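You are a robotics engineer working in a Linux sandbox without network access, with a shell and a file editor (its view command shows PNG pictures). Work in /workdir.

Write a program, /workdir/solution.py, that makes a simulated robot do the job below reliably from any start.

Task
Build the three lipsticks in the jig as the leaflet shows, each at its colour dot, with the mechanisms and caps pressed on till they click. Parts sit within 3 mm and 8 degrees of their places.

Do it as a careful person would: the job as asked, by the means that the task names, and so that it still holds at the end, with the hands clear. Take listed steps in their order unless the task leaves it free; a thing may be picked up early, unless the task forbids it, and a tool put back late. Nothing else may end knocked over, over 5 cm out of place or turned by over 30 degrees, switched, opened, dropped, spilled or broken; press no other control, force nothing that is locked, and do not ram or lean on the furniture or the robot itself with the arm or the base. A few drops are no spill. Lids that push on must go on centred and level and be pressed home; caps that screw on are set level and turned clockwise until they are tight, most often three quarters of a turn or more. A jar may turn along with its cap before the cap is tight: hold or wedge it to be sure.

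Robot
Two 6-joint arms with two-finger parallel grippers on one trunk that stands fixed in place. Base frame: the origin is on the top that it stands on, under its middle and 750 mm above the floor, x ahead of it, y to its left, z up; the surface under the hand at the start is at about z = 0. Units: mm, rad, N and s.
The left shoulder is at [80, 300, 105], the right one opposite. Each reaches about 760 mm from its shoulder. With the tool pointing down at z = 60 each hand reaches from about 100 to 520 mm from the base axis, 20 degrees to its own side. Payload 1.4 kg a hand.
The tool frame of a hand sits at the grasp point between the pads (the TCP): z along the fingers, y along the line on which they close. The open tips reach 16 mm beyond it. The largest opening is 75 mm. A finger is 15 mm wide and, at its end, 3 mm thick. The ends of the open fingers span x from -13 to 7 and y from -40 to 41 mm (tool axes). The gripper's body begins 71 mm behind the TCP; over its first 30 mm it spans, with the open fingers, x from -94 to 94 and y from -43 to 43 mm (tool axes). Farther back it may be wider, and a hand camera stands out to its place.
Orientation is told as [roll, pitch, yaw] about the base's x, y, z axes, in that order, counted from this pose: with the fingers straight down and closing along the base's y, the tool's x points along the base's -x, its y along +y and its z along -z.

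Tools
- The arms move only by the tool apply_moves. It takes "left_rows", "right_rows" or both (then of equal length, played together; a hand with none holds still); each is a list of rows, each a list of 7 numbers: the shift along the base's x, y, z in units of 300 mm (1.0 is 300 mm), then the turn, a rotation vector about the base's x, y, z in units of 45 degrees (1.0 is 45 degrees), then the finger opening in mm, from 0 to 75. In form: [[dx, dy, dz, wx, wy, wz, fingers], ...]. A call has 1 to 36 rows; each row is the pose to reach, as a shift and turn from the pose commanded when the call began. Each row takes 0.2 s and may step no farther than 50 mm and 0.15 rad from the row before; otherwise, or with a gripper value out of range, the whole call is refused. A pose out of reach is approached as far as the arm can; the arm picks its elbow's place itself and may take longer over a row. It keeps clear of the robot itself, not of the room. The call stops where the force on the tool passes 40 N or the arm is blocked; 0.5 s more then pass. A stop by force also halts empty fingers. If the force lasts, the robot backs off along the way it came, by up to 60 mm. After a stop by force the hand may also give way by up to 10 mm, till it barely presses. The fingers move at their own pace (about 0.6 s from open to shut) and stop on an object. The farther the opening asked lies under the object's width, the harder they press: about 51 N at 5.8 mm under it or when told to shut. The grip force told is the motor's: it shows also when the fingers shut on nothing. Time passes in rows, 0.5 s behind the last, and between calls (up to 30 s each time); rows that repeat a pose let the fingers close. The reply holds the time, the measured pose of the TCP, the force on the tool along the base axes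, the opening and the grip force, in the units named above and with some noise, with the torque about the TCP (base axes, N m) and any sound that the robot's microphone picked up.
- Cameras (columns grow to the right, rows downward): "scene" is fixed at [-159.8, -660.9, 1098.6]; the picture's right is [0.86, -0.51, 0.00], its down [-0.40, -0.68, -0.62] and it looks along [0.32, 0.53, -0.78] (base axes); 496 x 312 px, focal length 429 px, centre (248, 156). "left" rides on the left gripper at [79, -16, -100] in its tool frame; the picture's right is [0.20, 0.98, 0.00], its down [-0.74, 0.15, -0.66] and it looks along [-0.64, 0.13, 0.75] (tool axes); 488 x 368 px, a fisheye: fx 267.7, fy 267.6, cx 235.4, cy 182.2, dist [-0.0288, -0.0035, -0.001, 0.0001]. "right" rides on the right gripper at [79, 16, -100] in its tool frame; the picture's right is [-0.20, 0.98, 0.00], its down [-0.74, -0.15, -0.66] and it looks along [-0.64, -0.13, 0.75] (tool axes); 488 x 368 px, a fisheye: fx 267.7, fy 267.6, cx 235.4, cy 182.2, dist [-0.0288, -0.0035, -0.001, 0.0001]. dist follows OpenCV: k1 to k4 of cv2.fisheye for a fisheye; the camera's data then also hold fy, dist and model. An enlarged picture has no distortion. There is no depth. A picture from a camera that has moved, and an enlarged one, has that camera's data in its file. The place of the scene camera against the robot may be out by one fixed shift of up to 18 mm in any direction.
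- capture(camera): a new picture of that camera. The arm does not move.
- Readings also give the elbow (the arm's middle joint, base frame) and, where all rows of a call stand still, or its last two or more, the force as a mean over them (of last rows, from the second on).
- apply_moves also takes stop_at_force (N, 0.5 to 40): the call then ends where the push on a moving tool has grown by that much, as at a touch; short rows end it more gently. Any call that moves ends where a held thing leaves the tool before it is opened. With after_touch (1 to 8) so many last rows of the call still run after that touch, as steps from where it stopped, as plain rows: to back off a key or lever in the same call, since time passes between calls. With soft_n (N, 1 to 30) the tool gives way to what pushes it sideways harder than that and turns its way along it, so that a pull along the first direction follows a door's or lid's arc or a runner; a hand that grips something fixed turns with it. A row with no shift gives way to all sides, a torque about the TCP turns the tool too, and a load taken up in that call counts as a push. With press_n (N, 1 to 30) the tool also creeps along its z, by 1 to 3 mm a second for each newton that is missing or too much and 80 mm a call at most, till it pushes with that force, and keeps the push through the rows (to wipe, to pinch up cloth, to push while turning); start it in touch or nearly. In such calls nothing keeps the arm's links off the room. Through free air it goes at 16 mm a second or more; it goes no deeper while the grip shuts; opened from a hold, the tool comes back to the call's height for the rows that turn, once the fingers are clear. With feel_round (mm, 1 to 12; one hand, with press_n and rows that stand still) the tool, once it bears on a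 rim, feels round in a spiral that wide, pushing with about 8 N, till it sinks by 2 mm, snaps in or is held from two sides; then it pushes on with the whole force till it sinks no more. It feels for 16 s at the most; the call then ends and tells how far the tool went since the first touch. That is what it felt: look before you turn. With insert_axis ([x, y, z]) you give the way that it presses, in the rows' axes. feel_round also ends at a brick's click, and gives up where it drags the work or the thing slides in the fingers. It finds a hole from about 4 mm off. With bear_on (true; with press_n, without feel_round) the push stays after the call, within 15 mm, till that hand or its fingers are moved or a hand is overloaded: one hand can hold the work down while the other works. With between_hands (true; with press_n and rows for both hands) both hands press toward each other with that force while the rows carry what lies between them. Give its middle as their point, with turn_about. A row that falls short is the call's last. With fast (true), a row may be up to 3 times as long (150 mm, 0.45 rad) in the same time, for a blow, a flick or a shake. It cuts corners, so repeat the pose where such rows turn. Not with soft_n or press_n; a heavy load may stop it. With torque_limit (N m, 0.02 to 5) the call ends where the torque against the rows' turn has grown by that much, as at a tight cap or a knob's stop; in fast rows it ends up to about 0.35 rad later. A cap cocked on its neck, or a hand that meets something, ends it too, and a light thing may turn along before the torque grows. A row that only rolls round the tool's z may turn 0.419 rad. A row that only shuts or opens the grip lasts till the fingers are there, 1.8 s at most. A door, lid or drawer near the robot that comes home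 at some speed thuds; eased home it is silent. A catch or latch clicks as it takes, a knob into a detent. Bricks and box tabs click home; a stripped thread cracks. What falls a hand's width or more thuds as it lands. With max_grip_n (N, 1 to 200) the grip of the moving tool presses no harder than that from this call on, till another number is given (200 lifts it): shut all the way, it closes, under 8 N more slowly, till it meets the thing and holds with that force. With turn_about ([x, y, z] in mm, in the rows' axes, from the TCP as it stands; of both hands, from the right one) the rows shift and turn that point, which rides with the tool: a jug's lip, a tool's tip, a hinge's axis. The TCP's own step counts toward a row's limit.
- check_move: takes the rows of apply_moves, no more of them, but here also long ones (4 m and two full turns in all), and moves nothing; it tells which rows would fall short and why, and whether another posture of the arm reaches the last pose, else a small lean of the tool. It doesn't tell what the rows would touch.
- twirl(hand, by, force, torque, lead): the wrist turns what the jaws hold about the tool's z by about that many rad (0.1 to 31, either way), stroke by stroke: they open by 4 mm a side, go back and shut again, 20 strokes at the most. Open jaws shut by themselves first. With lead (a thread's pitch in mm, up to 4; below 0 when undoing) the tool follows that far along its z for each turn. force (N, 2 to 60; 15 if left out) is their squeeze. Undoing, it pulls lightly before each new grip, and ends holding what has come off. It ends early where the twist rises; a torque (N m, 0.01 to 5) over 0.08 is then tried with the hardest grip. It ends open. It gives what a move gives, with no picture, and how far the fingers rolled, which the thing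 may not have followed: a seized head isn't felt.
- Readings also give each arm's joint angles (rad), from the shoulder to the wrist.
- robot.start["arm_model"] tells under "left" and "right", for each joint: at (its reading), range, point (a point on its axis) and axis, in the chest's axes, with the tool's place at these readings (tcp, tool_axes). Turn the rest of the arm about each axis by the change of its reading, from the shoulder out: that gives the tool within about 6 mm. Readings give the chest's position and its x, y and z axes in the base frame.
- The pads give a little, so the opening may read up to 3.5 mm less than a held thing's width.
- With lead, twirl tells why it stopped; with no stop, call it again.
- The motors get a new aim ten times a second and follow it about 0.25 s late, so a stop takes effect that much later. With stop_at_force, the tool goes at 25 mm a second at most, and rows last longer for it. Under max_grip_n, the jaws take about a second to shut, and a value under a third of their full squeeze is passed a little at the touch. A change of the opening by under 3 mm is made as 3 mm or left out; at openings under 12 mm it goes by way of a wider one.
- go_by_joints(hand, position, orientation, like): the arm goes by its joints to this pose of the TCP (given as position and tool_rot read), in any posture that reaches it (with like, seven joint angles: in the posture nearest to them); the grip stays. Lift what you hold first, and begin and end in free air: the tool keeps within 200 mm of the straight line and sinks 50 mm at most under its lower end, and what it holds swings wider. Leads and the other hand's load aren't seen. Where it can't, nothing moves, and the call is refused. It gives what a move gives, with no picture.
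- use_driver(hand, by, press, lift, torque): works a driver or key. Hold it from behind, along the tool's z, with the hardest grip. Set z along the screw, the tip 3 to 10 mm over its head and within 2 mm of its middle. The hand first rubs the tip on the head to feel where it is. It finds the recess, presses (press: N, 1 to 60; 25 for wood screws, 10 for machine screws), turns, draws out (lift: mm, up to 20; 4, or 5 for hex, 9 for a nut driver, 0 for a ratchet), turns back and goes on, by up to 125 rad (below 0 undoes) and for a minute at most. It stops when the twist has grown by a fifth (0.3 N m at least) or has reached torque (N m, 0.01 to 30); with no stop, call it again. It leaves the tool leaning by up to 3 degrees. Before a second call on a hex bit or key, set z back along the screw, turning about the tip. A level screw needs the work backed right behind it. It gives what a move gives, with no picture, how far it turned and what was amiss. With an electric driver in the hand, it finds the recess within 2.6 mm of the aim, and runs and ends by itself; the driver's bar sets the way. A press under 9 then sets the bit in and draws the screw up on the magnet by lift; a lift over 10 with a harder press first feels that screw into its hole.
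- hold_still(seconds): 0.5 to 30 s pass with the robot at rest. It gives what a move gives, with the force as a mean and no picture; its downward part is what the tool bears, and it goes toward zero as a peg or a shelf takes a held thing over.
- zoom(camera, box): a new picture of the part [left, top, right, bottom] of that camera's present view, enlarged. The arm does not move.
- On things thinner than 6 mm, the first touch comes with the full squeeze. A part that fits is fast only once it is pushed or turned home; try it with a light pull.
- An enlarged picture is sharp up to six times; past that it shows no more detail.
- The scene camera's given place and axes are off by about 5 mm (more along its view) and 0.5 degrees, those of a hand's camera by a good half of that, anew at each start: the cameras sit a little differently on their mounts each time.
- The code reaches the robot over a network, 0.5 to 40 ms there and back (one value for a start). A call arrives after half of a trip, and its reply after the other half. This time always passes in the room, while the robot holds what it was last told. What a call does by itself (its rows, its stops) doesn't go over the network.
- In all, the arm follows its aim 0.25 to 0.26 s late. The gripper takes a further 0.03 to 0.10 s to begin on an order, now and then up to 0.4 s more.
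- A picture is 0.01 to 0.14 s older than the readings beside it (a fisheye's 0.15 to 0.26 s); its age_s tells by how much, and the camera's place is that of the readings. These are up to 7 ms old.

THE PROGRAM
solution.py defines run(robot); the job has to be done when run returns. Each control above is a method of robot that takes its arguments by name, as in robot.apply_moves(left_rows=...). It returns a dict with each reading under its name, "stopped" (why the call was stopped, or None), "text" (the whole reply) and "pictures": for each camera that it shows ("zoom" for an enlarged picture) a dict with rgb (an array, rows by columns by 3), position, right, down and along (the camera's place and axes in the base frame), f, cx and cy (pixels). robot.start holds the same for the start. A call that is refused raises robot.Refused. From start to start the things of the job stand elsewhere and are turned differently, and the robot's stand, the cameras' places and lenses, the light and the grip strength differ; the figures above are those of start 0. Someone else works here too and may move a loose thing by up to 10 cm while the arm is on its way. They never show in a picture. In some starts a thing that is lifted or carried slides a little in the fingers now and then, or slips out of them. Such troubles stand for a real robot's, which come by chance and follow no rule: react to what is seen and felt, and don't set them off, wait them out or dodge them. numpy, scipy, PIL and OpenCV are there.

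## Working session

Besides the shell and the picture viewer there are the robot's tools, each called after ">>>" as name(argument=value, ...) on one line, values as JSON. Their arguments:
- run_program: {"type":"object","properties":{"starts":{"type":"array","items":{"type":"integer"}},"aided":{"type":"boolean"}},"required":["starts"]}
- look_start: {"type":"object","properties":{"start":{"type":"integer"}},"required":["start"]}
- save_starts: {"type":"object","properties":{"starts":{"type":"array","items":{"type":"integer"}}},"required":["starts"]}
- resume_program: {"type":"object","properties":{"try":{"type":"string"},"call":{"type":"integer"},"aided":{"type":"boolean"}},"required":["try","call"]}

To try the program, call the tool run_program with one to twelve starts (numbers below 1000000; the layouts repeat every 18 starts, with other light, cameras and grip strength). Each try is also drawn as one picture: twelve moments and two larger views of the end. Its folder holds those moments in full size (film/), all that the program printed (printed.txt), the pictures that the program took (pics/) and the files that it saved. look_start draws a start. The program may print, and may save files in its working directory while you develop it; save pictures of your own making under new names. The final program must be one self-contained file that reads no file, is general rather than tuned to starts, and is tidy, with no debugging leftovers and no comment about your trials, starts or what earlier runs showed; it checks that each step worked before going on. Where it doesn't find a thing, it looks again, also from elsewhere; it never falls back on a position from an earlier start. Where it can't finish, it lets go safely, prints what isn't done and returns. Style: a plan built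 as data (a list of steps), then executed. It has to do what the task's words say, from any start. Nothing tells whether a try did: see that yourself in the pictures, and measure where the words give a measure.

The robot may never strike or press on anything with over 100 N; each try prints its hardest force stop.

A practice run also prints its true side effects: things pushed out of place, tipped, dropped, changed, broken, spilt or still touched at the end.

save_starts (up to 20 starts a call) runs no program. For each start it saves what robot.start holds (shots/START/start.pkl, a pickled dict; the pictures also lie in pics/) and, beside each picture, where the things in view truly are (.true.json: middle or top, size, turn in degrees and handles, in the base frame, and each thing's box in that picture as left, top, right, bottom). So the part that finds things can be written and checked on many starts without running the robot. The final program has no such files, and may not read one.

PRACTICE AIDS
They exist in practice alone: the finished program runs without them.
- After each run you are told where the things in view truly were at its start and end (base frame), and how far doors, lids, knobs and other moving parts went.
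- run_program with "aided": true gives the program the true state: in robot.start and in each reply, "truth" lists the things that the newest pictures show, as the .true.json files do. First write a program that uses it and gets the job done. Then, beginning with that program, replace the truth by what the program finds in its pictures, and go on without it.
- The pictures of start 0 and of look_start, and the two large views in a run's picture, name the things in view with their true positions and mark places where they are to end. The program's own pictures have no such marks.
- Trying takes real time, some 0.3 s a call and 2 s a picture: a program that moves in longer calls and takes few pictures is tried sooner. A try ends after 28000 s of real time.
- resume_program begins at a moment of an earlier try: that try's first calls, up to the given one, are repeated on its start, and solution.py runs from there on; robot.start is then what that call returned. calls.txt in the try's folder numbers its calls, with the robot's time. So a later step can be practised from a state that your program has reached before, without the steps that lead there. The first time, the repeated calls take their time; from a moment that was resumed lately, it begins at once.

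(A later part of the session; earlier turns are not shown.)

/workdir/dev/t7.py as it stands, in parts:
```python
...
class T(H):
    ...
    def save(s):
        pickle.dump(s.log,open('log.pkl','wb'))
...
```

>>> run_program(starts=[413,412,402,409,410,401])

```text
start 413: the program ran to its end; ended at 928 s after 768 calls; force stops 0; side effects: none; picture: runs/047_start413/film.png
truly, at the start (base frame, mm): red lipstick base middle [217.0, 225.0, 19.0], turned -103.0 degrees; steel weight middle [251.0, -254.0, 10.0], turned -88.0 degrees; pink dummy bullet middle [501.0, -350.0, 20.0], turned 36.0 degrees; gold collar middle [275.0, 212.0, 9.0], turned -103.0 degrees; black lipstick base middle [204.0, 171.0, 19.0], turned -103.0 degrees; steel weight middle [253.0, -310.0, 10.0], turned -88.0 degrees; red dummy bullet middle [603.0, 179.0, 20.0], turned -76.0 degrees; gold collar middle [311.0, -252.0, 9.0], turned -88.0 degrees; teal lipstick base middle [229.0, 280.0, 19.0], turned -103.0 degrees; steel weight middle [255.0, -366.0, 10.0], turned -88.0 degrees; gold collar middle [315.0, -364.0, 9.0], turned -88.0 degrees; silver mechanism middle [371.0, -250.0, 31.0], turned -88.0 degrees; red lipstick cap middle [321.0, 144.0, 24.0], turned -103.0 degrees; silver mechanism middle [373.0, -306.0, 31.0], turned -88.0 degrees; black lipstick cap middle [346.0, 253.0, 24.0], turned -103.0 degrees; silver mechanism middle [375.0, -362.0, 31.0], turned -88.0 degrees
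truly, at the end (base frame, mm): gold collar middle [279.0, -136.0, 45.0], turned -141.0 degrees; teal lipstick base middle [279.0, -136.0, 23.0], turned 171.0 degrees; red lipstick cap middle [279.0, -4.0, 69.0], turned -123.0 degrees; black lipstick cap middle [279.0, -70.0, 69.0], turned -154.0 degrees; silver mechanism middle [279.0, -136.0, 51.0], turned -36.0 degrees; teal lipstick cap middle [279.0, -136.0, 69.0], turned -141.0 degrees; blue nest middle [260.0, -496.0, 21.0], turned -90.0 degrees; yellow die spring middle [384.0, -494.0, 39.0], turned -90.0 degrees; brass thumb nut middle [322.0, -494.0, 17.0], turned -90.0 degrees; blue parts tray middle [313.0, -308.0, 6.0], turned -88.0 degrees; yellow die spring middle [384.0, -552.0, 39.0], turned -90.0 degrees; brass thumb nut middle [322.0, -552.0, 17.0], turned -90.0 degrees
All three lipsticks are built.

start 412: the program ran to its end; ended at 862 s after 816 calls; force stops 0; side effects: none; picture: runs/047_start412/film.png
truly, at the start (base frame, mm): red lipstick base middle [156.0, 475.0, 19.0], turned -79.0 degrees; steel weight middle [309.0, 36.0, 10.0], turned -97.0 degrees; pink dummy bullet middle [79.0, 3.0, 20.0], turned 38.0 degrees; gold collar middle [215.0, 486.0, 9.0], turned -79.0 degrees; black lipstick base middle [167.0, 420.0, 19.0], turned -79.0 degrees; steel weight middle [302.0, -19.0, 10.0], turned -97.0 degrees; red dummy bullet middle [457.0, 411.0, 20.0], turned -111.0 degrees; gold collar middle [368.0, 28.0, 9.0], turned -97.0 degrees; teal lipstick base middle [146.0, 530.0, 19.0], turned -79.0 degrees; steel weight middle [294.0, -75.0, 10.0], turned -97.0 degrees; purple dummy bullet middle [133.0, 268.0, 20.0], turned 77.0 degrees; gold collar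 middle [354.0, -83.0, 9.0], turned -97.0 degrees; silver mechanism middle [428.0, 21.0, 31.0], turned -97.0 degrees; red lipstick cap middle [285.0, 442.0, 24.0], turned -79.0 degrees; silver mechanism middle [421.0, -35.0, 31.0], turned -97.0 degrees; black lipstick cap middle [264.0, 552.0, 24.0], turned -79.0 degrees
truly, at the end (base frame, mm): red lipstick base middle [279.0, 296.0, 23.0], turned -146.0 degrees; gold collar middle [280.0, 295.0, 45.0], turned -120.0 degrees; black lipstick base middle [279.0, 230.0, 23.0], turned 177.0 degrees; teal lipstick base middle [279.0, 164.0, 23.0], turned 177.0 degrees; gold collar middle [279.0, 164.0, 45.0], turned -77.0 degrees; silver mechanism middle [279.0, 296.0, 51.0], turned -70.0 degrees; red lipstick cap middle [279.0, 296.0, 69.0], turned -101.0 degrees; black lipstick cap middle [279.0, 230.0, 69.0], turned -151.0 degrees; silver mechanism middle [279.0, 164.0, 51.0], turned -79.0 degrees; teal lipstick cap middle [279.0, 164.0, 69.0], turned -149.0 degrees; red nest middle [260.0, -308.0, 21.0], turned -90.0 degrees; bronze bush middle [322.0, -310.0, 24.0], turned -90.0 degrees; white shell tray middle [215.0, 486.0, 6.0], turned -79.0 degrees; yellow die spring middle [384.0, -252.0, 39.0], turned -90.0 degrees; bronze bush middle [382.0, -310.0, 24.0], turned -90.0 degrees; brass thumb nut middle [322.0, -252.0, 17.0], turned -90.0 degrees
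All three lipsticks are built.

start 402: the program ran to its end; ended at 924 s after 786 calls; force stops 0; side effects: none; picture: runs/047_start402/film.png
truly, at the start (base frame, mm): red lipstick base middle [209.0, 190.0, 19.0], turned -95.0 degrees; steel weight middle [289.0, -261.0, 10.0], turned -98.0 degrees; pink dummy bullet middle [333.0, -190.0, 20.0], turned -163.0 degrees; gold collar middle [268.0, 184.0, 9.0], turned -95.0 degrees; black lipstick base middle [203.0, 134.0, 19.0], turned -95.0 degrees; steel weight middle [282.0, -317.0, 10.0], turned -98.0 degrees; red dummy bullet middle [138.0, -63.0, 20.0], turned 18.0 degrees; gold collar middle [349.0, -269.0, 9.0], turned -98.0 degrees; teal lipstick base middle [214.0, 246.0, 19.0], turned -95.0 degrees; steel weight middle [275.0, -372.0, 10.0], turned -98.0 degrees; purple dummy bullet middle [410.0, 86.0, 20.0], turned 167.0 degrees; gold collar middle [334.0, -380.0, 9.0], turned -98.0 degrees; silver mechanism middle [408.0, -277.0, 31.0], turned -98.0 degrees; red lipstick cap middle [323.0, 123.0, 24.0], turned -95.0 degrees; silver mechanism middle [401.0, -332.0, 31.0], turned -98.0 degrees; black lipstick cap middle [333.0, 235.0, 24.0], turned -95.0 degrees
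truly, at the end (base frame, mm): red lipstick base middle [279.0, -4.0, 23.0], turned -127.0 degrees; gold collar middle [279.0, -136.0, 45.0], turned -127.0 degrees; teal lipstick base middle [279.0, -136.0, 23.0], turned -92.0 degrees; purple dummy bullet middle [279.0, -136.0, 65.0], turned 148.0 degrees; silver mechanism middle [279.0, -136.0, 51.0], turned -62.0 degrees; red lipstick cap middle [279.0, -4.0, 69.0], turned -95.0 degrees; black lipstick cap middle [279.0, -71.0, 69.0], turned -145.0 degrees; teal lipstick cap middle [279.0, -136.0, 69.0], turned -135.0 degrees; blue nest middle [260.0, -496.0, 21.0], turned -90.0 degrees; yellow die spring middle [384.0, -494.0, 39.0], turned -90.0 degrees; brass thumb nut middle [322.0, -494.0, 17.0], turned -90.0 degrees; blue parts tray middle [339.0, -331.0, 6.0], turned -97.0 degrees; yellow die spring middle [384.0, -552.0, 39.0], turned -90.0 degrees; brass thumb nut middle [322.0, -552.0, 17.0], turned -90.0 degrees
All three lipsticks are built.

start 409: the program ran to its end; ended at 859 s after 746 calls; force stops 0; side effects: none; picture: runs/047_start409/film.png
truly, at the start (base frame, mm): red lipstick base middle [156.0, 40.0, 19.0], turned -66.0 degrees; steel weight middle [265.0, -358.0, 10.0], turned -90.0 degrees; pink dummy bullet middle [338.0, -213.0, 20.0], turned 34.0 degrees; gold collar middle [211.0, 65.0, 9.0], turned -66.0 degrees; black lipstick base middle [179.0, -11.0, 19.0], turned -66.0 degrees; steel weight middle [264.0, -414.0, 10.0], turned -90.0 degrees; red dummy bullet middle [194.0, -293.0, 20.0], turned 146.0 degrees; gold collar middle [325.0, -358.0, 9.0], turned -90.0 degrees; teal lipstick base middle [133.0, 91.0, 19.0], turned -66.0 degrees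; steel weight middle [264.0, -470.0, 10.0], turned -90.0 degrees; purple dummy bullet middle [204.0, -154.0, 20.0], turned 111.0 degrees; gold collar middle [324.0, -470.0, 9.0], turned -90.0 degrees; silver mechanism middle [385.0, -359.0, 31.0], turned -90.0 degrees; red lipstick cap middle [289.0, 38.0, 24.0], turned -66.0 degrees; silver mechanism middle [384.0, -415.0, 31.0], turned -90.0 degrees; black lipstick cap middle [243.0, 140.0, 24.0], turned -66.0 degrees
truly, at the end (base frame, mm): gold collar middle [279.0, -235.0, 45.0], turned -106.0 degrees; teal lipstick base middle [279.0, -236.0, 23.0], turned -126.0 degrees; red lipstick cap middle [279.0, -104.0, 69.0], turned -65.0 degrees; black lipstick cap middle [280.0, -170.0, 69.0], turned -105.0 degrees; silver mechanism middle [279.0, -236.0, 51.0], turned -40.0 degrees; teal lipstick cap middle [279.0, -236.0, 69.0], turned -106.0 degrees; blue parts tray middle [324.0, -414.0, 6.0], turned -90.0 degrees
All three lipsticks are built.

start 410: the program ran to its end; ended at 863 s after 713 calls; force stops 0; side effects: none; picture: runs/047_start410/film.png
truly, at the start (base frame, mm): red lipstick base middle [254.0, 275.0, 19.0], turned -94.0 degrees; steel weight middle [226.0, -142.0, 10.0], turned -88.0 degrees; pink dummy bullet middle [398.0, 145.0, 20.0], turned -149.0 degrees; gold collar middle [314.0, 271.0, 9.0], turned -94.0 degrees; black lipstick base middle [250.0, 219.0, 19.0], turned -94.0 degrees; steel weight middle [229.0, -198.0, 10.0], turned -88.0 degrees; red dummy bullet middle [156.0, -186.0, 20.0], turned -56.0 degrees; gold collar middle [286.0, -139.0, 9.0], turned -88.0 degrees; teal lipstick base middle [258.0, 331.0, 19.0], turned -94.0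 degrees; steel weight middle [231.0, -254.0, 10.0], turned -88.0 degrees; purple dummy bullet middle [53.0, 144.0, 20.0], turned 138.0 degrees; gold collar middle [291.0, -251.0, 9.0], turned -88.0 degrees; silver mechanism middle [346.0, -137.0, 31.0], turned -88.0 degrees; red lipstick cap middle [369.0, 210.0, 24.0], turned -94.0 degrees; silver mechanism middle [349.0, -193.0, 31.0], turned -88.0 degrees; black lipstick cap middle [378.0, 322.0, 24.0], turned -94.0 degrees
truly, at the end (base frame, mm): red lipstick base middle [229.0, 95.0, 23.0], turned -132.0 degrees; pink dummy bullet middle [229.0, 96.0, 65.0], turned -178.0 degrees; gold collar middle [229.0, 95.0, 45.0], turned -145.0 degrees; black lipstick base middle [229.0, 30.0, 23.0], turned -119.0 degrees; gold collar middle [229.0, -36.0, 45.0], turned -68.0 degrees; teal lipstick base middle [229.0, -36.0, 23.0], turned -162.0 degrees; silver mechanism middle [229.0, -36.0, 51.0], turned -56.0 degrees; red lipstick cap middle [229.0, 95.0, 69.0], turned -124.0 degrees; black lipstick cap middle [229.0, 30.0, 69.0], turned -155.0 degrees; teal lipstick cap middle [229.0, -36.0, 69.0], turned -144.0 degrees; yellow die spring middle [334.0, -394.0, 39.0], turned -90.0 degrees; yellow die spring middle [334.0, -452.0, 39.0], turned -90.0 degrees; blue nest middle [210.0, -396.0, 21.0], turned -90.0 degrees; brass thumb nut middle [272.0, -394.0, 17.0], turned -90.0 degrees; brass thumb nut middle [272.0, -452.0, 17.0], turned -90.0 degrees; red nest middle [210.0, -508.0, 21.0], turned -90.0 degrees
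All three lipsticks are built.

start 401: the program ran to its end; ended at 880 s after 705 calls; force stops 0; side effects: none; picture: runs/047_start401/film.png
truly, at the start (base frame, mm): red lipstick base middle [301.0, 190.0, 19.0], turned -105.0 degrees; steel weight middle [279.0, -287.0, 10.0], turned -92.0 degrees; pink dummy bullet middle [200.0, -169.0, 20.0], turned -4.0 degrees; gold collar middle [359.0, 174.0, 9.0], turned -105.0 degrees; black lipstick base middle [286.0, 136.0, 19.0], turned -105.0 degrees; steel weight middle [277.0, -343.0, 10.0], turned -92.0 degrees; red dummy bullet middle [441.0, -134.0, 20.0], turned -32.0 degrees; gold collar middle [339.0, -289.0, 9.0], turned -92.0 degrees; teal lipstick base middle [316.0, 244.0, 19.0], turned -105.0 degrees; steel weight middle [275.0, -399.0, 10.0], turned -92.0 degrees; purple dummy bullet middle [110.0, 159.0, 20.0], turned -78.0 degrees; gold collar middle [335.0, -401.0, 9.0], turned -92.0 degrees; silver mechanism middle [399.0, -291.0, 31.0], turned -92.0 degrees; red lipstick cap middle [402.0, 104.0, 24.0], turned -105.0 degrees; silver mechanism middle [397.0, -347.0, 31.0], turned -92.0 degrees; black lipstick cap middle [431.0, 212.0, 24.0], turned -105.0 degrees
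truly, at the end (base frame, mm): red lipstick base middle [279.0, -4.0, 23.0], turned -135.0 degrees; gold collar middle [279.0, -136.0, 45.0], turned -144.0 degrees; black lipstick base middle [279.0, -70.0, 23.0], turned -126.0 degrees; teal lipstick base middle [279.0, -136.0, 23.0], turned -159.0 degrees; red lipstick cap middle [279.0, -4.0, 69.0], turned -125.0 degrees; black lipstick cap middle [279.0, -70.0, 69.0], turned -145.0 degrees; silver mechanism middle [279.0, -136.0, 51.0], turned -32.0 degrees; teal lipstick cap middle [279.0, -136.0, 69.0], turned -145.0 degrees; blue nest middle [260.0, -496.0, 21.0], turned -90.0 degrees; yellow die spring middle [384.0, -494.0, 39.0], turned -90.0 degrees; brass thumb nut middle [322.0, -494.0, 17.0], turned -90.0 degrees; blue parts tray middle [337.0, -345.0, 6.0], turned -92.0 degrees; yellow die spring middle [384.0, -552.0, 39.0], turned -90.0 degrees; brass thumb nut middle [322.0, -552.0, 17.0], turned -90.0 degrees
All three lipsticks are built.
```

View /workdir/runs/047_start413/film.png

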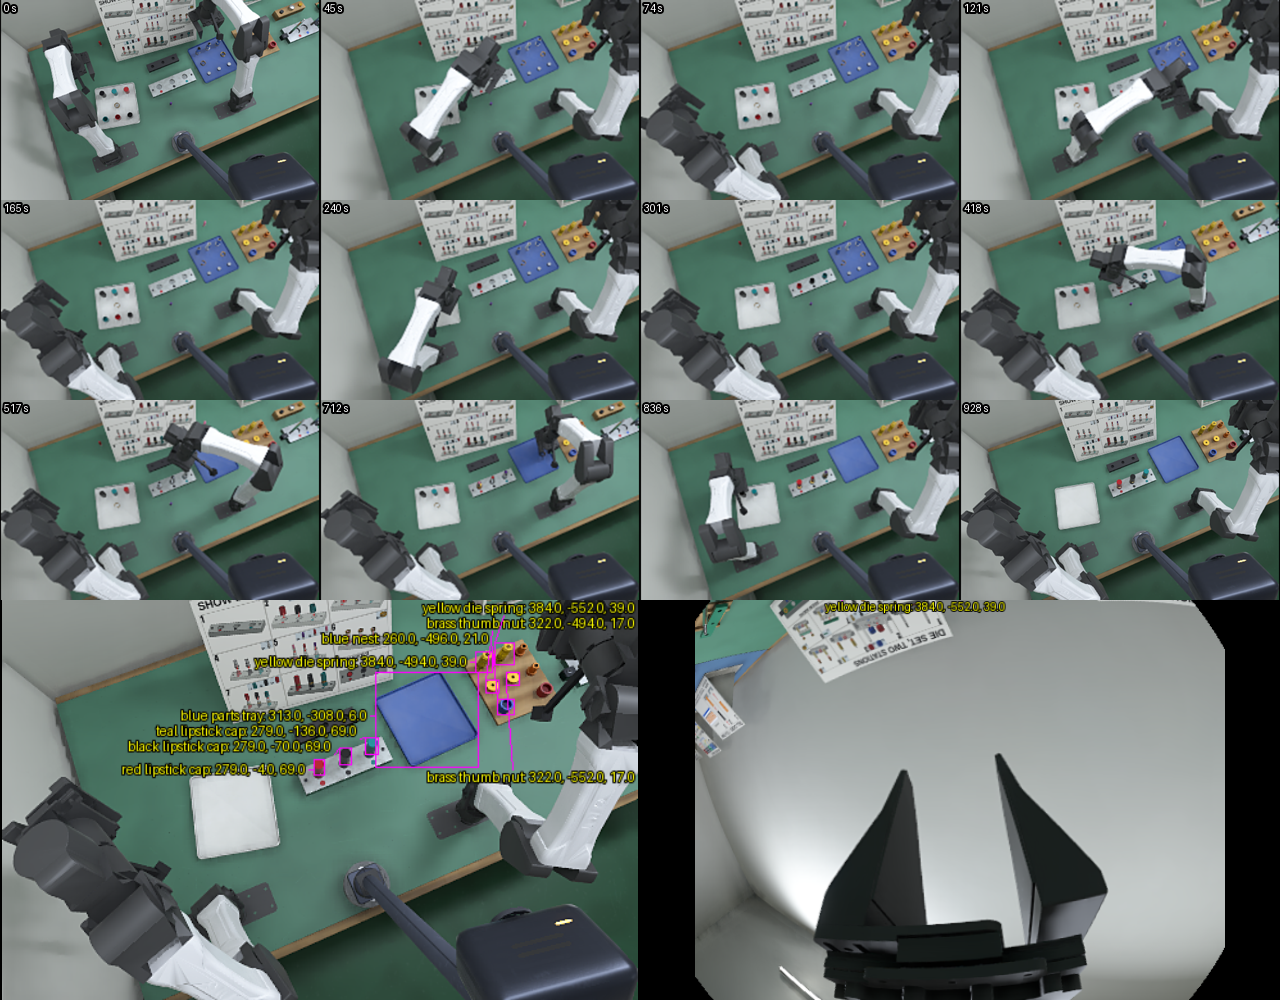

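```bash
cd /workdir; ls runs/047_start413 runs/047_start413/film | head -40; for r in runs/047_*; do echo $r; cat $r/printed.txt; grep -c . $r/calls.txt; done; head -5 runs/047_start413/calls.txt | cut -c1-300
```

```text
runs/047_start413:
calls.txt
film
film.png
pics
printed.txt
solution.py

runs/047_start413/film:
00_0s.png
01_45s.png
02_74s.png
03_121s.png
04_165s.png
05_240s.png
06_301s.png
07_418s.png
08_517s.png
09_712s.png
10_836s.png
11_928s.png
runs/047_start401
All three lipsticks are built.
705
runs/047_start402
All three lipsticks are built.
786
runs/047_start409
All three lipsticks are built.
746
runs/047_start410
All three lipsticks are built.
713
runs/047_start412
All three lipsticks are built.
816
runs/047_start413
All three lipsticks are built.
768
1 1.1 s apply_moves
2 4.3 s apply_moves
3 5.4 s apply_moves
4 7.9 s apply_moves
5 7.9 s zoom
```

>>> run_program(starts=[396,397,398,399,400,403,404,405,406,407,408,411])

```text
start 396: the program ran to its end; ended at 927 s after 816 calls; force stops 0; side effects: none; picture: runs/048_start396/film.png
truly, at the start (base frame, mm): red lipstick base middle [263.0, 261.0, 19.0], turned -83.0 degrees; steel weight middle [297.0, -213.0, 10.0], turned -98.0 degrees; pink dummy bullet middle [173.0, 22.0, 20.0], turned 167.0 degrees; gold collar middle [322.0, 269.0, 9.0], turned -83.0 degrees; black lipstick base middle [270.0, 206.0, 19.0], turned -83.0 degrees; steel weight middle [290.0, -269.0, 10.0], turned -98.0 degrees; red dummy bullet middle [342.0, 87.0, 20.0], turned -16.0 degrees; gold collar middle [357.0, -221.0, 9.0], turned -98.0 degrees; teal lipstick base middle [256.0, 317.0, 19.0], turned -83.0 degrees; steel weight middle [282.0, -324.0, 10.0], turned -98.0 degrees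; purple dummy bullet middle [104.0, -56.0, 20.0], turned 85.0 degrees; gold collar middle [342.0, -332.0, 9.0], turned -98.0 degrees; silver mechanism middle [416.0, -229.0, 31.0], turned -98.0 degrees; red lipstick cap middle [389.0, 220.0, 24.0], turned -83.0 degrees; silver mechanism middle [409.0, -285.0, 31.0], turned -98.0 degrees; black lipstick cap middle [375.0, 332.0, 24.0], turned -83.0 degrees
truly, at the end (base frame, mm): red lipstick base middle [279.0, 46.0, 23.0], turned -124.0 degrees; gold collar middle [279.0, 45.0, 45.0], turned -142.0 degrees; black lipstick base middle [279.0, -20.0, 23.0], turned -125.0 degrees; red dummy bullet middle [280.0, -21.0, 65.0], turned -37.0 degrees; gold collar middle [279.0, -86.0, 45.0], turned -46.0 degrees; teal lipstick base middle [279.0, -86.0, 23.0], turned -131.0 degrees; silver mechanism middle [279.0, -86.0, 51.0], turned -66.0 degrees; red lipstick cap middle [279.0, 46.0, 69.0], turned -123.0 degrees; black lipstick cap middle [279.0, -20.0, 69.0], turned -142.0 degrees; teal lipstick cap middle [279.0, -86.0, 69.0], turned -143.0 degrees; blue nest middle [260.0, -446.0, 21.0], turned -90.0 degrees; yellow die spring middle [384.0, -444.0, 39.0], turned -90.0 degrees; brass thumb nut middle [322.0, -444.0, 17.0], turned -90.0 degrees; yellow die spring middle [384.0, -502.0, 39.0], turned -90.0 degrees; brass thumb nut middle [322.0, -502.0, 17.0], turned -90.0 degrees; white shell tray middle [322.0, 269.0, 6.0], turned -83.0 degrees
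All three lipsticks are built.

start 397: the program ran to its end; ended at 819 s after 809 calls; force stops 0; side effects: none; picture: runs/048_start397/film.png
truly, at the start (base frame, mm): red lipstick base middle [183.0, 500.0, 19.0], turned -73.0 degrees; steel weight middle [133.0, 25.0, 10.0], turned -77.0 degrees; pink dummy bullet middle [380.0, 346.0, 20.0], turned -35.0 degrees; gold collar middle [240.0, 517.0, 9.0], turned -73.0 degrees; black lipstick base middle [199.0, 446.0, 19.0], turned -73.0 degrees; steel weight middle [146.0, -30.0, 10.0], turned -77.0 degrees; teal lipstick base middle [167.0, 554.0, 19.0], turned -73.0 degrees; steel weight middle [158.0, -84.0, 10.0], turned -77.0 degrees; purple dummy bullet middle [336.0, 321.0, 20.0], turned -60.0 degrees; gold collar middle [217.0, -71.0, 9.0], turned -77.0 degrees; silver mechanism middle [250.0, 52.0, 31.0], turned -77.0 degrees; red lipstick cap middle [314.0, 481.0, 24.0], turned -73.0 degrees; silver mechanism middle [263.0, -2.0, 31.0], turned -77.0 degrees; black lipstick cap middle [282.0, 588.0, 24.0], turned -73.0 degrees; silver mechanism middle [275.0, -57.0, 31.0], turned -77.0 degrees; teal lipstick cap middle [298.0, 534.0, 24.0], turned -73.0 degrees
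truly, at the end (base frame, mm): red lipstick base middle [279.0, 296.0, 23.0], turned -147.0 degrees; pink dummy bullet middle [279.0, 296.0, 65.0], turned -48.0 degrees; gold collar middle [279.0, 229.0, 45.0], turned -143.0 degrees; black lipstick base middle [279.0, 230.0, 23.0], turned -144.0 degrees; teal lipstick base middle [279.0, 164.0, 23.0], turned -177.0 degrees; purple dummy bullet middle [279.0, 164.0, 65.0], turned -76.0 degrees; gold collar middle [280.0, 164.0, 45.0], turned -38.0 degrees; silver mechanism middle [279.0, 296.0, 51.0], turned -16.0 degrees; red lipstick cap middle [279.0, 296.0, 69.0], turned -104.0 degrees; black lipstick cap middle [279.0, 230.0, 69.0], turned -144.0 degrees; silver mechanism middle [279.0, 164.0, 51.0], turned -46.0 degrees; teal lipstick cap middle [279.0, 164.0, 69.0], turned -144.0 degrees; red nest middle [260.0, -308.0, 21.0], turned -90.0 degrees; bronze bush middle [322.0, -310.0, 24.0], turned -90.0 degrees; black punch middle [400.0, -435.0, 25.0], turned -90.0 degrees; yellow die spring middle [384.0, -252.0, 39.0], turned -90.0 degrees
All three lipsticks are built.

start 398: the program ran to its end; ended at 884 s after 724 calls; force stops 0; side effects: none; picture: runs/048_start398/film.png
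truly, at the start (base frame, mm): red lipstick base middle [197.0, 145.0, 19.0], turned -78.0 degrees; steel weight middle [253.0, -254.0, 10.0], turned -81.0 degrees; pink dummy bullet middle [419.0, -45.0, 20.0], turned 131.0 degrees; gold collar middle [256.0, 157.0, 9.0], turned -78.0 degrees; black lipstick base middle [209.0, 90.0, 19.0], turned -78.0 degrees; steel weight middle [261.0, -309.0, 10.0], turned -81.0 degrees; gold collar middle [312.0, -245.0, 9.0], turned -81.0 degrees; teal lipstick base middle [186.0, 200.0, 19.0], turned -78.0 degrees; steel weight middle [269.0, -364.0, 10.0], turned -81.0 degrees; purple dummy bullet middle [334.0, -102.0, 20.0], turned 76.0 degrees; gold collar middle [329.0, -355.0, 9.0], turned -81.0 degrees; silver mechanism middle [371.0, -236.0, 31.0], turned -81.0 degrees; red lipstick cap middle [326.0, 115.0, 24.0], turned -78.0 degrees; silver mechanism middle [380.0, -291.0, 31.0], turned -81.0 degrees; black lipstick cap middle [303.0, 224.0, 24.0], turned -78.0 degrees; silver mechanism middle [388.0, -346.0, 31.0], turned -81.0 degrees
truly, at the end (base frame, mm): pink dummy bullet middle [279.0, -4.0, 65.0], turned 140.0 degrees; gold collar middle [279.0, -136.0, 45.0], turned -90.0 degrees; teal lipstick base middle [279.0, -136.0, 23.0], turned -57.0 degrees; red lipstick cap middle [279.0, -4.0, 69.0], turned -98.0 degrees; black lipstick cap middle [279.0, -70.0, 69.0], turned -137.0 degrees; silver mechanism middle [279.0, -136.0, 51.0], turned -32.0 degrees; teal lipstick cap middle [279.0, -136.0, 69.0], turned -108.0 degrees; blue nest middle [260.0, -496.0, 21.0], turned -90.0 degrees; yellow die spring middle [384.0, -494.0, 39.0], turned -90.0 degrees; brass thumb nut middle [322.0, -494.0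, 17.0], turned -90.0 degrees; blue parts tray middle [320.0, -300.0, 6.0], turned -81.0 degrees; yellow die spring middle [384.0, -552.0, 39.0], turned -90.0 degrees
All three lipsticks are built.

start 399: the program ran to its end; ended at 893 s after 743 calls; force stops 0; side effects: none; picture: runs/048_start399/film.png
truly, at the start (base frame, mm): red lipstick base middle [254.0, 389.0, 19.0], turned -119.0 degrees; steel weight middle [273.0, -141.0, 10.0], turned -91.0 degrees; pink dummy bullet middle [344.0, 104.0, 20.0], turned -123.0 degrees; gold collar middle [307.0, 361.0, 9.0], turned -119.0 degrees; black lipstick base middle [227.0, 340.0, 19.0], turned -119.0 degrees; steel weight middle [272.0, -196.0, 10.0], turned -91.0 degrees; red dummy bullet middle [340.0, -42.0, 20.0], turned 135.0 degrees; gold collar middle [333.0, -141.0, 9.0], turned -91.0 degrees; teal lipstick base middle [281.0, 439.0, 19.0], turned -119.0 degrees; steel weight middle [271.0, -252.0, 10.0], turned -91.0 degrees; purple dummy bullet middle [296.0, -39.0, 20.0], turned 135.0 degrees; gold collar middle [331.0, -253.0, 9.0], turned -91.0 degrees; silver mechanism middle [393.0, -142.0, 31.0], turned -91.0 degrees; red lipstick cap middle [332.0, 283.0, 24.0], turned -119.0 degrees; silver mechanism middle [392.0, -198.0, 31.0], turned -91.0 degrees; black lipstick cap middle [386.0, 381.0, 24.0], turned -119.0 degrees
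truly, at the end (base frame, mm): red lipstick base middle [279.0, 146.0, 23.0], turned 179.0 degrees; pink dummy bullet middle [279.0, 146.0, 65.0], turned -140.0 degrees; gold collar middle [279.0, 145.0, 45.0], turned -160.0 degrees; black lipstick base middle [279.0, 80.0, 23.0], turned -142.0 degrees; gold collar middle [279.0, 14.0, 45.0], turned -60.0 degrees; teal lipstick base middle [279.0, 14.0, 23.0], turned 155.0 degrees; silver mechanism middle [279.0, 14.0, 51.0], turned -60.0 degrees; red lipstick cap middle [279.0, 146.0, 69.0], turned -138.0 degrees; black lipstick cap middle [279.0, 80.0, 69.0], turned -170.0 degrees; teal lipstick cap middle [279.0, 14.0, 69.0], turned -179.0 degrees; blue nest middle [260.0, -346.0, 21.0], turned -90.0 degrees; red nest middle [260.0, -458.0, 21.0], turned -90.0 degrees; yellow die spring middle [384.0, -402.0, 39.0], turned -90.0 degrees; yellow die spring middle [384.0, -344.0, 39.0], turned -90.0 degrees; brass thumb nut middle [322.0, -402.0, 17.0], turned -90.0 degrees; brass thumb nut middle [322.0, -344.0, 17.0], turned -90.0 degrees
All three lipsticks are built.

start 400: the program ran to its end; ended at 952 s after 868 calls; force stops 0; side effects: none; picture: runs/048_start400/film.png
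truly, at the start (base frame, mm): red lipstick base middle [219.0, 220.0, 19.0], turned -92.0 degrees; steel weight middle [255.0, -262.0, 10.0], turned -91.0 degrees; pink dummy bullet middle [234.0, -113.0, 20.0], turned 61.0 degrees; gold collar middle [279.0, 219.0, 9.0], turned -92.0 degrees; black lipstick base middle [217.0, 164.0, 19.0], turned -92.0 degrees; steel weight middle [254.0, -318.0, 10.0], turned -91.0 degrees; red dummy bullet middle [423.0, 49.0, 20.0], turned -78.0 degrees; gold collar middle [315.0, -263.0, 9.0], turned -91.0 degrees; teal lipstick base middle [220.0, 276.0, 19.0], turned -92.0 degrees; steel weight middle [253.0, -374.0, 10.0], turned -91.0 degrees; gold collar middle [313.0, -375.0, 9.0], turned -91.0 degrees; silver mechanism middle [375.0, -264.0, 31.0], turned -91.0 degrees; red lipstick cap middle [337.0, 161.0, 24.0], turned -92.0 degrees; silver mechanism middle [374.0, -320.0, 31.0], turned -91.0 degrees; black lipstick cap middle [340.0, 273.0, 24.0], turned -92.0 degrees; silver mechanism middle [373.0, -376.0, 31.0], turned -91.0 degrees
truly, at the end (base frame, mm): gold collar middle [278.0, -136.0, 45.0], turned 179.0 degrees; red dummy bullet middle [279.0, -70.0, 65.0], turned -107.0 degrees; teal lipstick base middle [279.0, -136.0, 23.0], turned -97.0 degrees; red lipstick cap middle [279.0, -4.0, 69.0], turned -111.0 degrees; black lipstick cap middle [279.0, -70.0, 69.0], turned -152.0 degrees; silver mechanism middle [279.0, -136.0, 51.0], turned -35.0 degrees; teal lipstick cap middle [279.0, -136.0, 69.0], turned -139.0 degrees; blue nest middle [260.0, -496.0, 21.0], turned -90.0 degrees; yellow die spring middle [384.0, -494.0, 39.0], turned -90.0 degrees; brass thumb nut middle [322.0, -494.0,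 17.0], turned -90.0 degrees; blue parts tray middle [314.0, -319.0, 6.0], turned -91.0 degrees; yellow die spring middle [384.0, -552.0, 39.0], turned -90.0 degrees; brass thumb nut middle [322.0, -552.0, 17.0], turned -90.0 degrees; white shell tray middle [279.0, 219.0, 6.0], turned -92.0 degrees
All three lipsticks are built.

start 403: the program ran to its end; ended at 912 s after 792 calls; force stops 0; side effects: none; picture: runs/048_start403/film.png
truly, at the start (base frame, mm): red lipstick base middle [249.0, 255.0, 19.0], turned -81.0 degrees; steel weight middle [255.0, -187.0, 10.0], turned -89.0 degrees; pink dummy bullet middle [340.0, 46.0, 20.0], turned 75.0 degrees; gold collar middle [309.0, 264.0, 9.0], turned -81.0 degrees; black lipstick base middle [258.0, 199.0, 19.0], turned -81.0 degrees; steel weight middle [256.0, -243.0, 10.0], turned -89.0 degrees; red dummy bullet middle [339.0, 88.0, 20.0], turned 145.0 degrees; gold collar middle [315.0, -186.0, 9.0], turned -89.0 degrees; teal lipstick base middle [240.0, 310.0, 19.0], turned -81.0 degrees; steel weight middle [257.0, -299.0, 10.0], turned -89.0 degrees; purple dummy bullet middle [90.0, -11.0, 20.0], turned -21.0 degrees; gold collar middle [317.0, -298.0, 9.0], turned -89.0 degrees; silver mechanism middle [375.0, -185.0, 31.0], turned -89.0 degrees; red lipstick cap middle [377.0, 218.0, 24.0], turned -81.0 degrees; silver mechanism middle [376.0, -241.0, 31.0], turned -89.0 degrees; black lipstick cap middle [359.0, 329.0, 24.0], turned -81.0 degrees
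truly, at the end (base frame, mm): red lipstick base middle [279.0, 96.0, 23.0], turned -117.0 degrees; pink dummy bullet middle [279.0, 96.0, 65.0], turned 109.0 degrees; gold collar middle [279.0, 95.0, 45.0], turned -140.0 degrees; black lipstick base middle [280.0, 30.0, 23.0], turned -101.0 degrees; red dummy bullet middle [279.0, 30.0, 65.0], turned 139.0 degrees; gold collar middle [279.0, -36.0, 45.0], turned -48.0 degrees; teal lipstick base middle [278.0, -36.0, 23.0], turned -168.0 degrees; silver mechanism middle [278.0, -36.0, 51.0], turned -58.0 degrees; red lipstick cap middle [279.0, 96.0, 69.0], turned -100.0 degrees; black lipstick cap middle [280.0, 30.0, 69.0], turned -128.0 degrees; teal lipstick cap middle [278.0, -36.0, 69.0], turned -140.0 degrees; blue nest middle [260.0, -396.0, 21.0], turned -90.0 degrees; yellow die spring middle [384.0, -394.0, 39.0], turned -90.0 degrees; brass thumb nut middle [322.0, -394.0, 17.0], turned -90.0 degrees; brass thumb nut middle [322.0, -452.0, 17.0], turned -90.0 degrees; wooden peg board middle [320.0, -452.0, 14.0], turned -90.0 degrees
All three lipsticks are built.

start 404: the program ran to its end; ended at 869 s after 752 calls; force stops 0; side effects: none; picture: runs/048_start404/film.png
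truly, at the start (base frame, mm): red lipstick base middle [248.0, 276.0, 19.0], turned -98.0 degrees; pink dummy bullet middle [335.0, -56.0, 20.0], turned -161.0 degrees; gold collar middle [307.0, 267.0, 9.0], turned -98.0 degrees; black lipstick base middle [240.0, 221.0, 19.0], turned -98.0 degrees; steel weight middle [199.0, -183.0, 10.0], turned -119.0 degrees; red dummy bullet middle [449.0, 214.0, 20.0], turned 26.0 degrees; gold collar middle [279.0, -163.0, 9.0], turned -119.0 degrees; teal lipstick base middle [256.0, 331.0, 19.0], turned -98.0 degrees; steel weight middle [172.0, -232.0, 10.0], turned -119.0 degrees; purple dummy bullet middle [483.0, 244.0, 20.0], turned -71.0 degrees; gold collar middle [225.0, -261.0, 9.0], turned -119.0 degrees; silver mechanism middle [331.0, -192.0, 31.0], turned -119.0 degrees; red lipstick cap middle [359.0, 204.0, 24.0], turned -98.0 degrees; silver mechanism middle [304.0, -241.0, 31.0], turned -119.0 degrees; black lipstick cap middle [374.0, 314.0, 24.0], turned -98.0 degrees; silver mechanism middle [277.0, -290.0, 31.0], turned -119.0 degrees
truly, at the end (base frame, mm): red lipstick base middle [279.0, 96.0, 23.0], turned -138.0 degrees; gold collar middle [280.0, 95.0, 45.0], turned -118.0 degrees; black lipstick base middle [279.0, 30.0, 23.0], turned -124.0 degrees; red dummy bullet middle [280.0, 29.0, 65.0], turned 5.0 degrees; gold collar middle [280.0, 30.0, 45.0], turned -79.0 degrees; teal lipstick base middle [279.0, -36.0, 23.0], turned -168.0 degrees; purple dummy bullet middle [280.0, -36.0, 65.0], turned -129.0 degrees; gold collar middle [279.0, -36.0, 45.0], turned -108.0 degrees; silver mechanism middle [279.0, -36.0, 51.0], turned -88.0 degrees; red lipstick cap middle [279.0, 96.0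, 69.0], turned -117.0 degrees; black lipstick cap middle [279.0, 30.0, 69.0], turned -150.0 degrees; teal lipstick cap middle [279.0, -36.0, 69.0], turned -147.0 degrees; blue nest middle [260.0, -396.0, 21.0], turned -90.0 degrees; yellow die spring middle [384.0, -394.0, 39.0], turned -90.0 degrees; brass thumb nut middle [322.0, -394.0, 17.0], turned -90.0 degrees; yellow die spring middle [384.0, -452.0, 39.0], turned -90.0 degrees
All three lipsticks are built.

start 405: the program ran to its end; ended at 983 s after 790 calls; force stops 0; side effects: none; picture: runs/048_start405/film.png
truly, at the start (base frame, mm): red lipstick base middle [275.0, 259.0, 19.0], turned -81.0 degrees; steel weight middle [238.0, -144.0, 10.0], turned -103.0 degrees; pink dummy bullet middle [183.0, 29.0, 20.0], turned 133.0 degrees; gold collar middle [334.0, 269.0, 9.0], turned -81.0 degrees; black lipstick base middle [284.0, 204.0, 19.0], turned -81.0 degrees; steel weight middle [225.0, -199.0, 10.0], turned -103.0 degrees; red dummy bullet middle [346.0, 117.0, 20.0], turned 168.0 degrees; gold collar middle [296.0, -158.0, 9.0], turned -103.0 degrees; teal lipstick base middle [266.0, 315.0, 19.0], turned -81.0 degrees; purple dummy bullet middle [171.0, 271.0, 20.0], turned -41.0 degrees; gold collar middle [271.0, -267.0, 9.0], turned -103.0 degrees; silver mechanism middle [355.0, -171.0, 31.0], turned -103.0 degrees; red lipstick cap middle [402.0, 224.0, 24.0], turned -81.0 degrees; silver mechanism middle [342.0, -226.0, 31.0], turned -103.0 degrees; black lipstick cap middle [384.0, 334.0, 24.0], turned -81.0 degrees; silver mechanism middle [329.0, -280.0, 31.0], turned -103.0 degrees
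truly, at the end (base frame, mm): red lipstick base middle [279.0, 96.0, 23.0], turned -111.0 degrees; gold collar middle [279.0, 96.0, 45.0], turned -139.0 degrees; black lipstick base middle [279.0, 30.0, 23.0], turned -114.0 degrees; red dummy bullet middle [280.0, 30.0, 65.0], turned 151.0 degrees; gold collar middle [279.0, -37.0, 45.0], turned -75.0 degrees; teal lipstick base middle [279.0, -37.0, 23.0], turned -141.0 degrees; silver mechanism middle [279.0, -37.0, 51.0], turned -73.0 degrees; red lipstick cap middle [279.0, 96.0, 69.0], turned -110.0 degrees; black lipstick cap middle [279.0, 30.0, 69.0], turned -140.0 degrees; teal lipstick cap middle [279.0, -37.0, 69.0], turned -140.0 degrees; blue nest middle [260.0, -396.0, 21.0], turned -90.0 degrees; yellow die spring middle [384.0, -394.0, 39.0], turned -90.0 degrees; brass thumb nut middle [322.0, -394.0, 17.0], turned -90.0 degrees; yellow die spring middle [384.0, -452.0, 39.0], turned -90.0 degrees; brass thumb nut middle [322.0, -452.0, 17.0], turned -90.0 degrees; red nest middle [260.0, -508.0, 21.0], turned -90.0 degrees
All three lipsticks are built.

start 406: the program ran to its end; ended at 950 s after 769 calls; force stops 0; side effects: none; picture: runs/048_start406/film.png
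truly, at the start (base frame, mm): red lipstick base middle [257.0, 295.0, 19.0], turned -95.0 degrees; steel weight middle [268.0, -165.0, 10.0], turned -84.0 degrees; gold collar middle [317.0, 289.0, 9.0], turned -95.0 degrees; black lipstick base middle [252.0, 239.0, 19.0], turned -95.0 degrees; steel weight middle [274.0, -221.0, 10.0], turned -84.0 degrees; red dummy bullet middle [97.0, 150.0, 20.0], turned -36.0 degrees; gold collar middle [328.0, -159.0, 9.0], turned -84.0 degrees; teal lipstick base middle [262.0, 351.0, 19.0], turned -95.0 degrees; steel weight middle [279.0, -277.0, 10.0], turned -84.0 degrees; purple dummy bullet middle [177.0, 92.0, 20.0], turned -12.0 degrees; gold collar middle [339.0, -271.0, 9.0], turned -84.0 degrees; silver mechanism middle [388.0, -153.0, 31.0], turned -84.0 degrees; red lipstick cap middle [371.0, 228.0, 24.0], turned -95.0 degrees; silver mechanism middle [393.0, -209.0, 31.0], turned -84.0 degrees; black lipstick cap middle [382.0, 339.0, 24.0], turned -95.0 degrees; silver mechanism middle [399.0, -264.0, 31.0], turned -84.0 degrees
truly, at the end (base frame, mm): red lipstick base middle [279.0, 95.0, 23.0], turned -136.0 degrees; gold collar middle [280.0, 96.0, 45.0], turned -126.0 degrees; black lipstick base middle [279.0, 30.0, 23.0], turned -128.0 degrees; gold collar middle [279.0, -36.0, 45.0], turned -45.0 degrees; teal lipstick base middle [279.0, -37.0, 23.0], turned -162.0 degrees; silver mechanism middle [279.0, -37.0, 51.0], turned -54.0 degrees; red lipstick cap middle [279.0, 95.0, 69.0], turned -125.0 degrees; black lipstick cap middle [279.0, 30.0, 69.0], turned -146.0 degrees; teal lipstick cap middle [279.0, -37.0, 69.0], turned -156.0 degrees; blue nest middle [260.0, -396.0, 21.0],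 turned -90.0 degrees; yellow die spring middle [384.0, -394.0, 39.0], turned -90.0 degrees; brass thumb nut middle [322.0, -394.0, 17.0], turned -90.0 degrees; yellow die spring middle [384.0, -452.0, 39.0], turned -90.0 degrees; brass thumb nut middle [322.0, -452.0, 17.0], turned -90.0 degrees; red nest middle [260.0, -508.0, 21.0], turned -90.0 degrees; white shell tray middle [317.0, 289.0, 6.0], turned -95.0 degrees
All three lipsticks are built.

start 407: the program ran to its end; ended at 878 s after 703 calls; force stops 0; side effects: none; picture: runs/048_start407/film.png
truly, at the start (base frame, mm): red lipstick base middle [332.0, 192.0, 19.0], turned -104.0 degrees; steel weight middle [213.0, -287.0, 10.0], turned -68.0 degrees; pink dummy bullet middle [379.0, 6.0, 20.0], turned -94.0 degrees; gold collar middle [391.0, 177.0, 9.0], turned -104.0 degrees; black lipstick base middle [319.0, 137.0, 19.0], turned -104.0 degrees; steel weight middle [234.0, -339.0, 10.0], turned -68.0 degrees; red dummy bullet middle [226.0, 207.0, 20.0], turned -3.0 degrees; gold collar middle [269.0, -264.0, 9.0], turned -68.0 degrees; teal lipstick base middle [346.0, 246.0, 19.0], turned -104.0 degrees; steel weight middle [256.0, -391.0, 10.0], turned -68.0 degrees; purple dummy bullet middle [191.0, -32.0, 20.0], turned -12.0 degrees; gold collar middle [311.0, -368.0, 9.0], turned -68.0 degrees; silver mechanism middle [324.0, -241.0, 31.0], turned -68.0 degrees; red lipstick cap middle [436.0, 109.0, 24.0], turned -104.0 degrees; silver mechanism middle [345.0, -293.0, 31.0], turned -68.0 degrees; black lipstick cap middle [462.0, 217.0, 24.0], turned -104.0 degrees
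truly, at the end (base frame, mm): red lipstick base middle [279.0, -4.0, 23.0], turned -145.0 degrees; pink dummy bullet middle [279.0, -5.0, 65.0], turned -121.0 degrees; gold collar middle [279.0, -135.0, 45.0], turned -143.0 degrees; black lipstick base middle [279.0, -70.0, 23.0], turned -130.0 degrees; red dummy bullet middle [279.0, -70.0, 65.0], turned -61.0 degrees; teal lipstick base middle [279.0, -136.0, 23.0], turned -158.0 degrees; red lipstick cap middle [279.0, -4.0, 69.0], turned -154.0 degrees; black lipstick cap middle [279.0, -70.0, 69.0], turned -154.0 degrees; silver mechanism middle [279.0, -136.0, 51.0], turned -19.0 degrees; teal lipstick cap middle [279.0, -136.0, 69.0], turned -143.0 degrees; blue nest middle [260.0, -496.0, 21.0], turned -90.0 degrees; yellow die spring middle [384.0, -494.0, 39.0], turned -90.0 degrees; brass thumb nut middle [322.0, -494.0, 17.0], turned -90.0 degrees; blue parts tray middle [290.0, -316.0, 6.0], turned -68.0 degrees; yellow die spring middle [384.0, -552.0, 39.0], turned -90.0 degrees; brass thumb nut middle [322.0, -552.0, 17.0], turned -90.0 degrees
All three lipsticks are built.

start 408: the program ran to its end; ended at 838 s after 791 calls; force stops 0; side effects: none; picture: runs/048_start408/film.png
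truly, at the start (base frame, mm): steel weight middle [190.0, 76.0, 10.0], turned -112.0 degrees; pink dummy bullet middle [153.0, 263.0, 20.0], turned -11.0 degrees; gold collar middle [206.0, 509.0, 9.0], turned -121.0 degrees; steel weight middle [169.0, 24.0, 10.0], turned -112.0 degrees; red dummy bullet middle [406.0, 396.0, 20.0], turned 135.0 degrees; gold collar middle [246.0, 54.0, 9.0], turned -112.0 degrees; steel weight middle [149.0, -28.0, 10.0], turned -112.0 degrees; purple dummy bullet middle [337.0, 204.0, 20.0], turned 75.0 degrees; gold collar middle [205.0, -50.0, 9.0], turned -112.0 degrees; silver mechanism middle [302.0, 32.0, 31.0], turned -112.0 degrees; red lipstick cap middle [229.0, 430.0, 24.0], turned -121.0 degrees; silver mechanism middle [281.0, -20.0, 31.0], turned -112.0 degrees; black lipstick cap middle [286.0, 526.0, 24.0], turned -121.0 degrees; silver mechanism middle [260.0, -72.0, 31.0], turned -112.0 degrees; teal lipstick cap middle [257.0, 478.0, 24.0], turned -121.0 degrees; yellow die spring middle [384.0, -252.0, 39.0], turned -90.0 degrees
truly, at the end (base frame, mm): red lipstick base middle [280.0, 296.0, 23.0], turned 168.0 degrees; gold collar middle [280.0, 296.0, 45.0], turned 180.0 degrees; black lipstick base middle [279.0, 230.0, 23.0], turned 149.0 degrees; red dummy bullet middle [279.0, 229.0, 65.0], turned 99.0 degrees; teal lipstick base middle [279.0, 164.0, 23.0], turned 138.0 degrees; purple dummy bullet middle [279.0, 164.0, 65.0], turned 35.0 degrees; gold collar middle [280.0, 164.0, 45.0], turned -71.0 degrees; silver mechanism middle [280.0, 296.0, 51.0], turned -71.0 degrees; red lipstick cap middle [280.0, 296.0, 69.0], turned -161.0 degrees; black lipstick cap middle [279.0, 230.0, 69.0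], turned -170.0 degrees; silver mechanism middle [279.0, 164.0, 51.0], turned -80.0 degrees; teal lipstick cap middle [279.0, 164.0, 69.0], turned 169.0 degrees; white shell tray middle [206.0, 509.0, 6.0], turned -121.0 degrees; blue nest middle [260.0, -196.0, 21.0], turned -90.0 degrees; wooden peg board middle [320.0, -252.0, 14.0], turned -90.0 degrees; punch block middle [400.0, -490.0, 17.0], turned -90.0 degrees
All three lipsticks are built.

start 411: the program ran to its end; ended at 1038 s after 788 calls; force stops 0; side effects: none; picture: runs/048_start411/film.png
truly, at the start (base frame, mm): steel weight middle [204.0, -277.0, 10.0], turned -85.0 degrees; pink dummy bullet middle [340.0, -75.0, 20.0], turned -171.0 degrees; gold collar middle [264.0, 192.0, 9.0], turned -78.0 degrees; steel weight middle [209.0, -332.0, 10.0], turned -85.0 degrees; red dummy bullet middle [405.0, -259.0, 20.0], turned -169.0 degrees; gold collar middle [264.0, -272.0, 9.0], turned -85.0 degrees; teal lipstick base middle [194.0, 235.0, 19.0], turned -78.0 degrees; steel weight middle [213.0, -388.0, 10.0], turned -85.0 degrees; purple dummy bullet middle [479.0, -425.0, 20.0], turned -111.0 degrees; gold collar middle [273.0, -383.0, 9.0], turned -85.0 degrees; silver mechanism middle [324.0, -267.0, 31.0], turned -85.0 degrees; red lipstick cap middle [334.0, 150.0, 24.0], turned -78.0 degrees; silver mechanism middle [328.0, -322.0, 31.0], turned -85.0 degrees; black lipstick cap middle [311.0, 260.0, 24.0], turned -78.0 degrees; silver mechanism middle [333.0, -378.0, 31.0], turned -85.0 degrees; teal lipstick cap middle [323.0, 205.0, 24.0], turned -78.0 degrees
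truly, at the end (base frame, mm): red lipstick base middle [279.0, -4.0, 23.0], turned -83.0 degrees; gold collar middle [280.0, -137.0, 45.0], turned -107.0 degrees; black lipstick base middle [279.0, -70.0, 23.0], turned -91.0 degrees; teal lipstick base middle [279.0, -136.0, 23.0], turned -65.0 degrees; gold collar middle [279.0, -71.0, 45.0], turned -7.0 degrees; red lipstick cap middle [279.0, -4.0, 69.0], turned -99.0 degrees; black lipstick cap middle [279.0, -70.0, 69.0], turned -138.0 degrees; silver mechanism middle [279.0, -136.0, 51.0], turned -24.0 degrees; teal lipstick cap middle [279.0, -136.0, 69.0], turned -119.0 degrees; blue nest middle [260.0, -496.0, 21.0], turned -90.0 degrees; yellow die spring middle [384.0, -494.0, 39.0], turned -90.0 degrees; blue parts tray middle [269.0, -327.0, 6.0], turned -85.0 degrees; brass thumb nut middle [322.0, -494.0, 17.0], turned -90.0 degrees; yellow die spring middle [384.0, -552.0, 39.0], turned -90.0 degrees
All three lipsticks are built.
```

```bash
cd /workdir; export OMP_NUM_THREADS=1 OPENBLAS_NUM_THREADS=1
for r in runs/047_* runs/048_*; do cmp -s solution.py $r/solution.py && echo -n "same " || echo -n "DIFF "; echo "$r $(cat $r/printed.txt)"; done
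python - <<'E'
import glob
from PIL import Image, ImageDraw
runs=sorted(glob.glob('runs/047_*')+glob.glob('runs/048_*'))
for n,some in enumerate((runs[:6],runs[6:12],runs[12:])):
    ims=[]
    for r in some:
        im=Image.open(sorted(glob.glob(r+'/film/*.png'))[-1]).convert('RGB')
        im=im.resize((744,int(744*im.size[1]/im.size[0])),Image.LANCZOS)
        ImageDraw.Draw(im).text((4,4),r[5:],fill=(255,255,0))
        ims.append(im)
    w,h=ims[0].size
    m=Image.new('RGB',(2*w,3*h))
    for k,im in enumerate(ims): m.paste(im,((k%2)*w,(k//2)*h))
    m.save(f'/tmp/ends{n}.png'); print(m.size)
E
grep -n -i -E "open\(|pickle|truth|debug|TODO|start [0-9]|run [0-9]|import os|sleep" solution.py
```

```text
same runs/047_start401 All three lipsticks are built.
same runs/047_start402 All three lipsticks are built.
same runs/047_start409 All three lipsticks are built.
same runs/047_start410 All three lipsticks are built.
same runs/047_start412 All three lipsticks are built.
same runs/047_start413 All three lipsticks are built.
same runs/048_start396 All three lipsticks are built.
same runs/048_start397 All three lipsticks are built.
same runs/048_start398 All three lipsticks are built.
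same runs/048_start399 All three lipsticks are built.
same runs/048_start400 All three lipsticks are built.
same runs/048_start403 All three lipsticks are built.
same runs/048_start404 All three lipsticks are built.
same runs/048_start405 All three lipsticks are built.
same runs/048_start406 All three lipsticks are built.
same runs/048_start407 All three lipsticks are built.
same runs/048_start408 All three lipsticks are built.
same runs/048_start411 All three lipsticks are built.
(1488, 1395)
(1488, 1395)
(1488, 1395)
```

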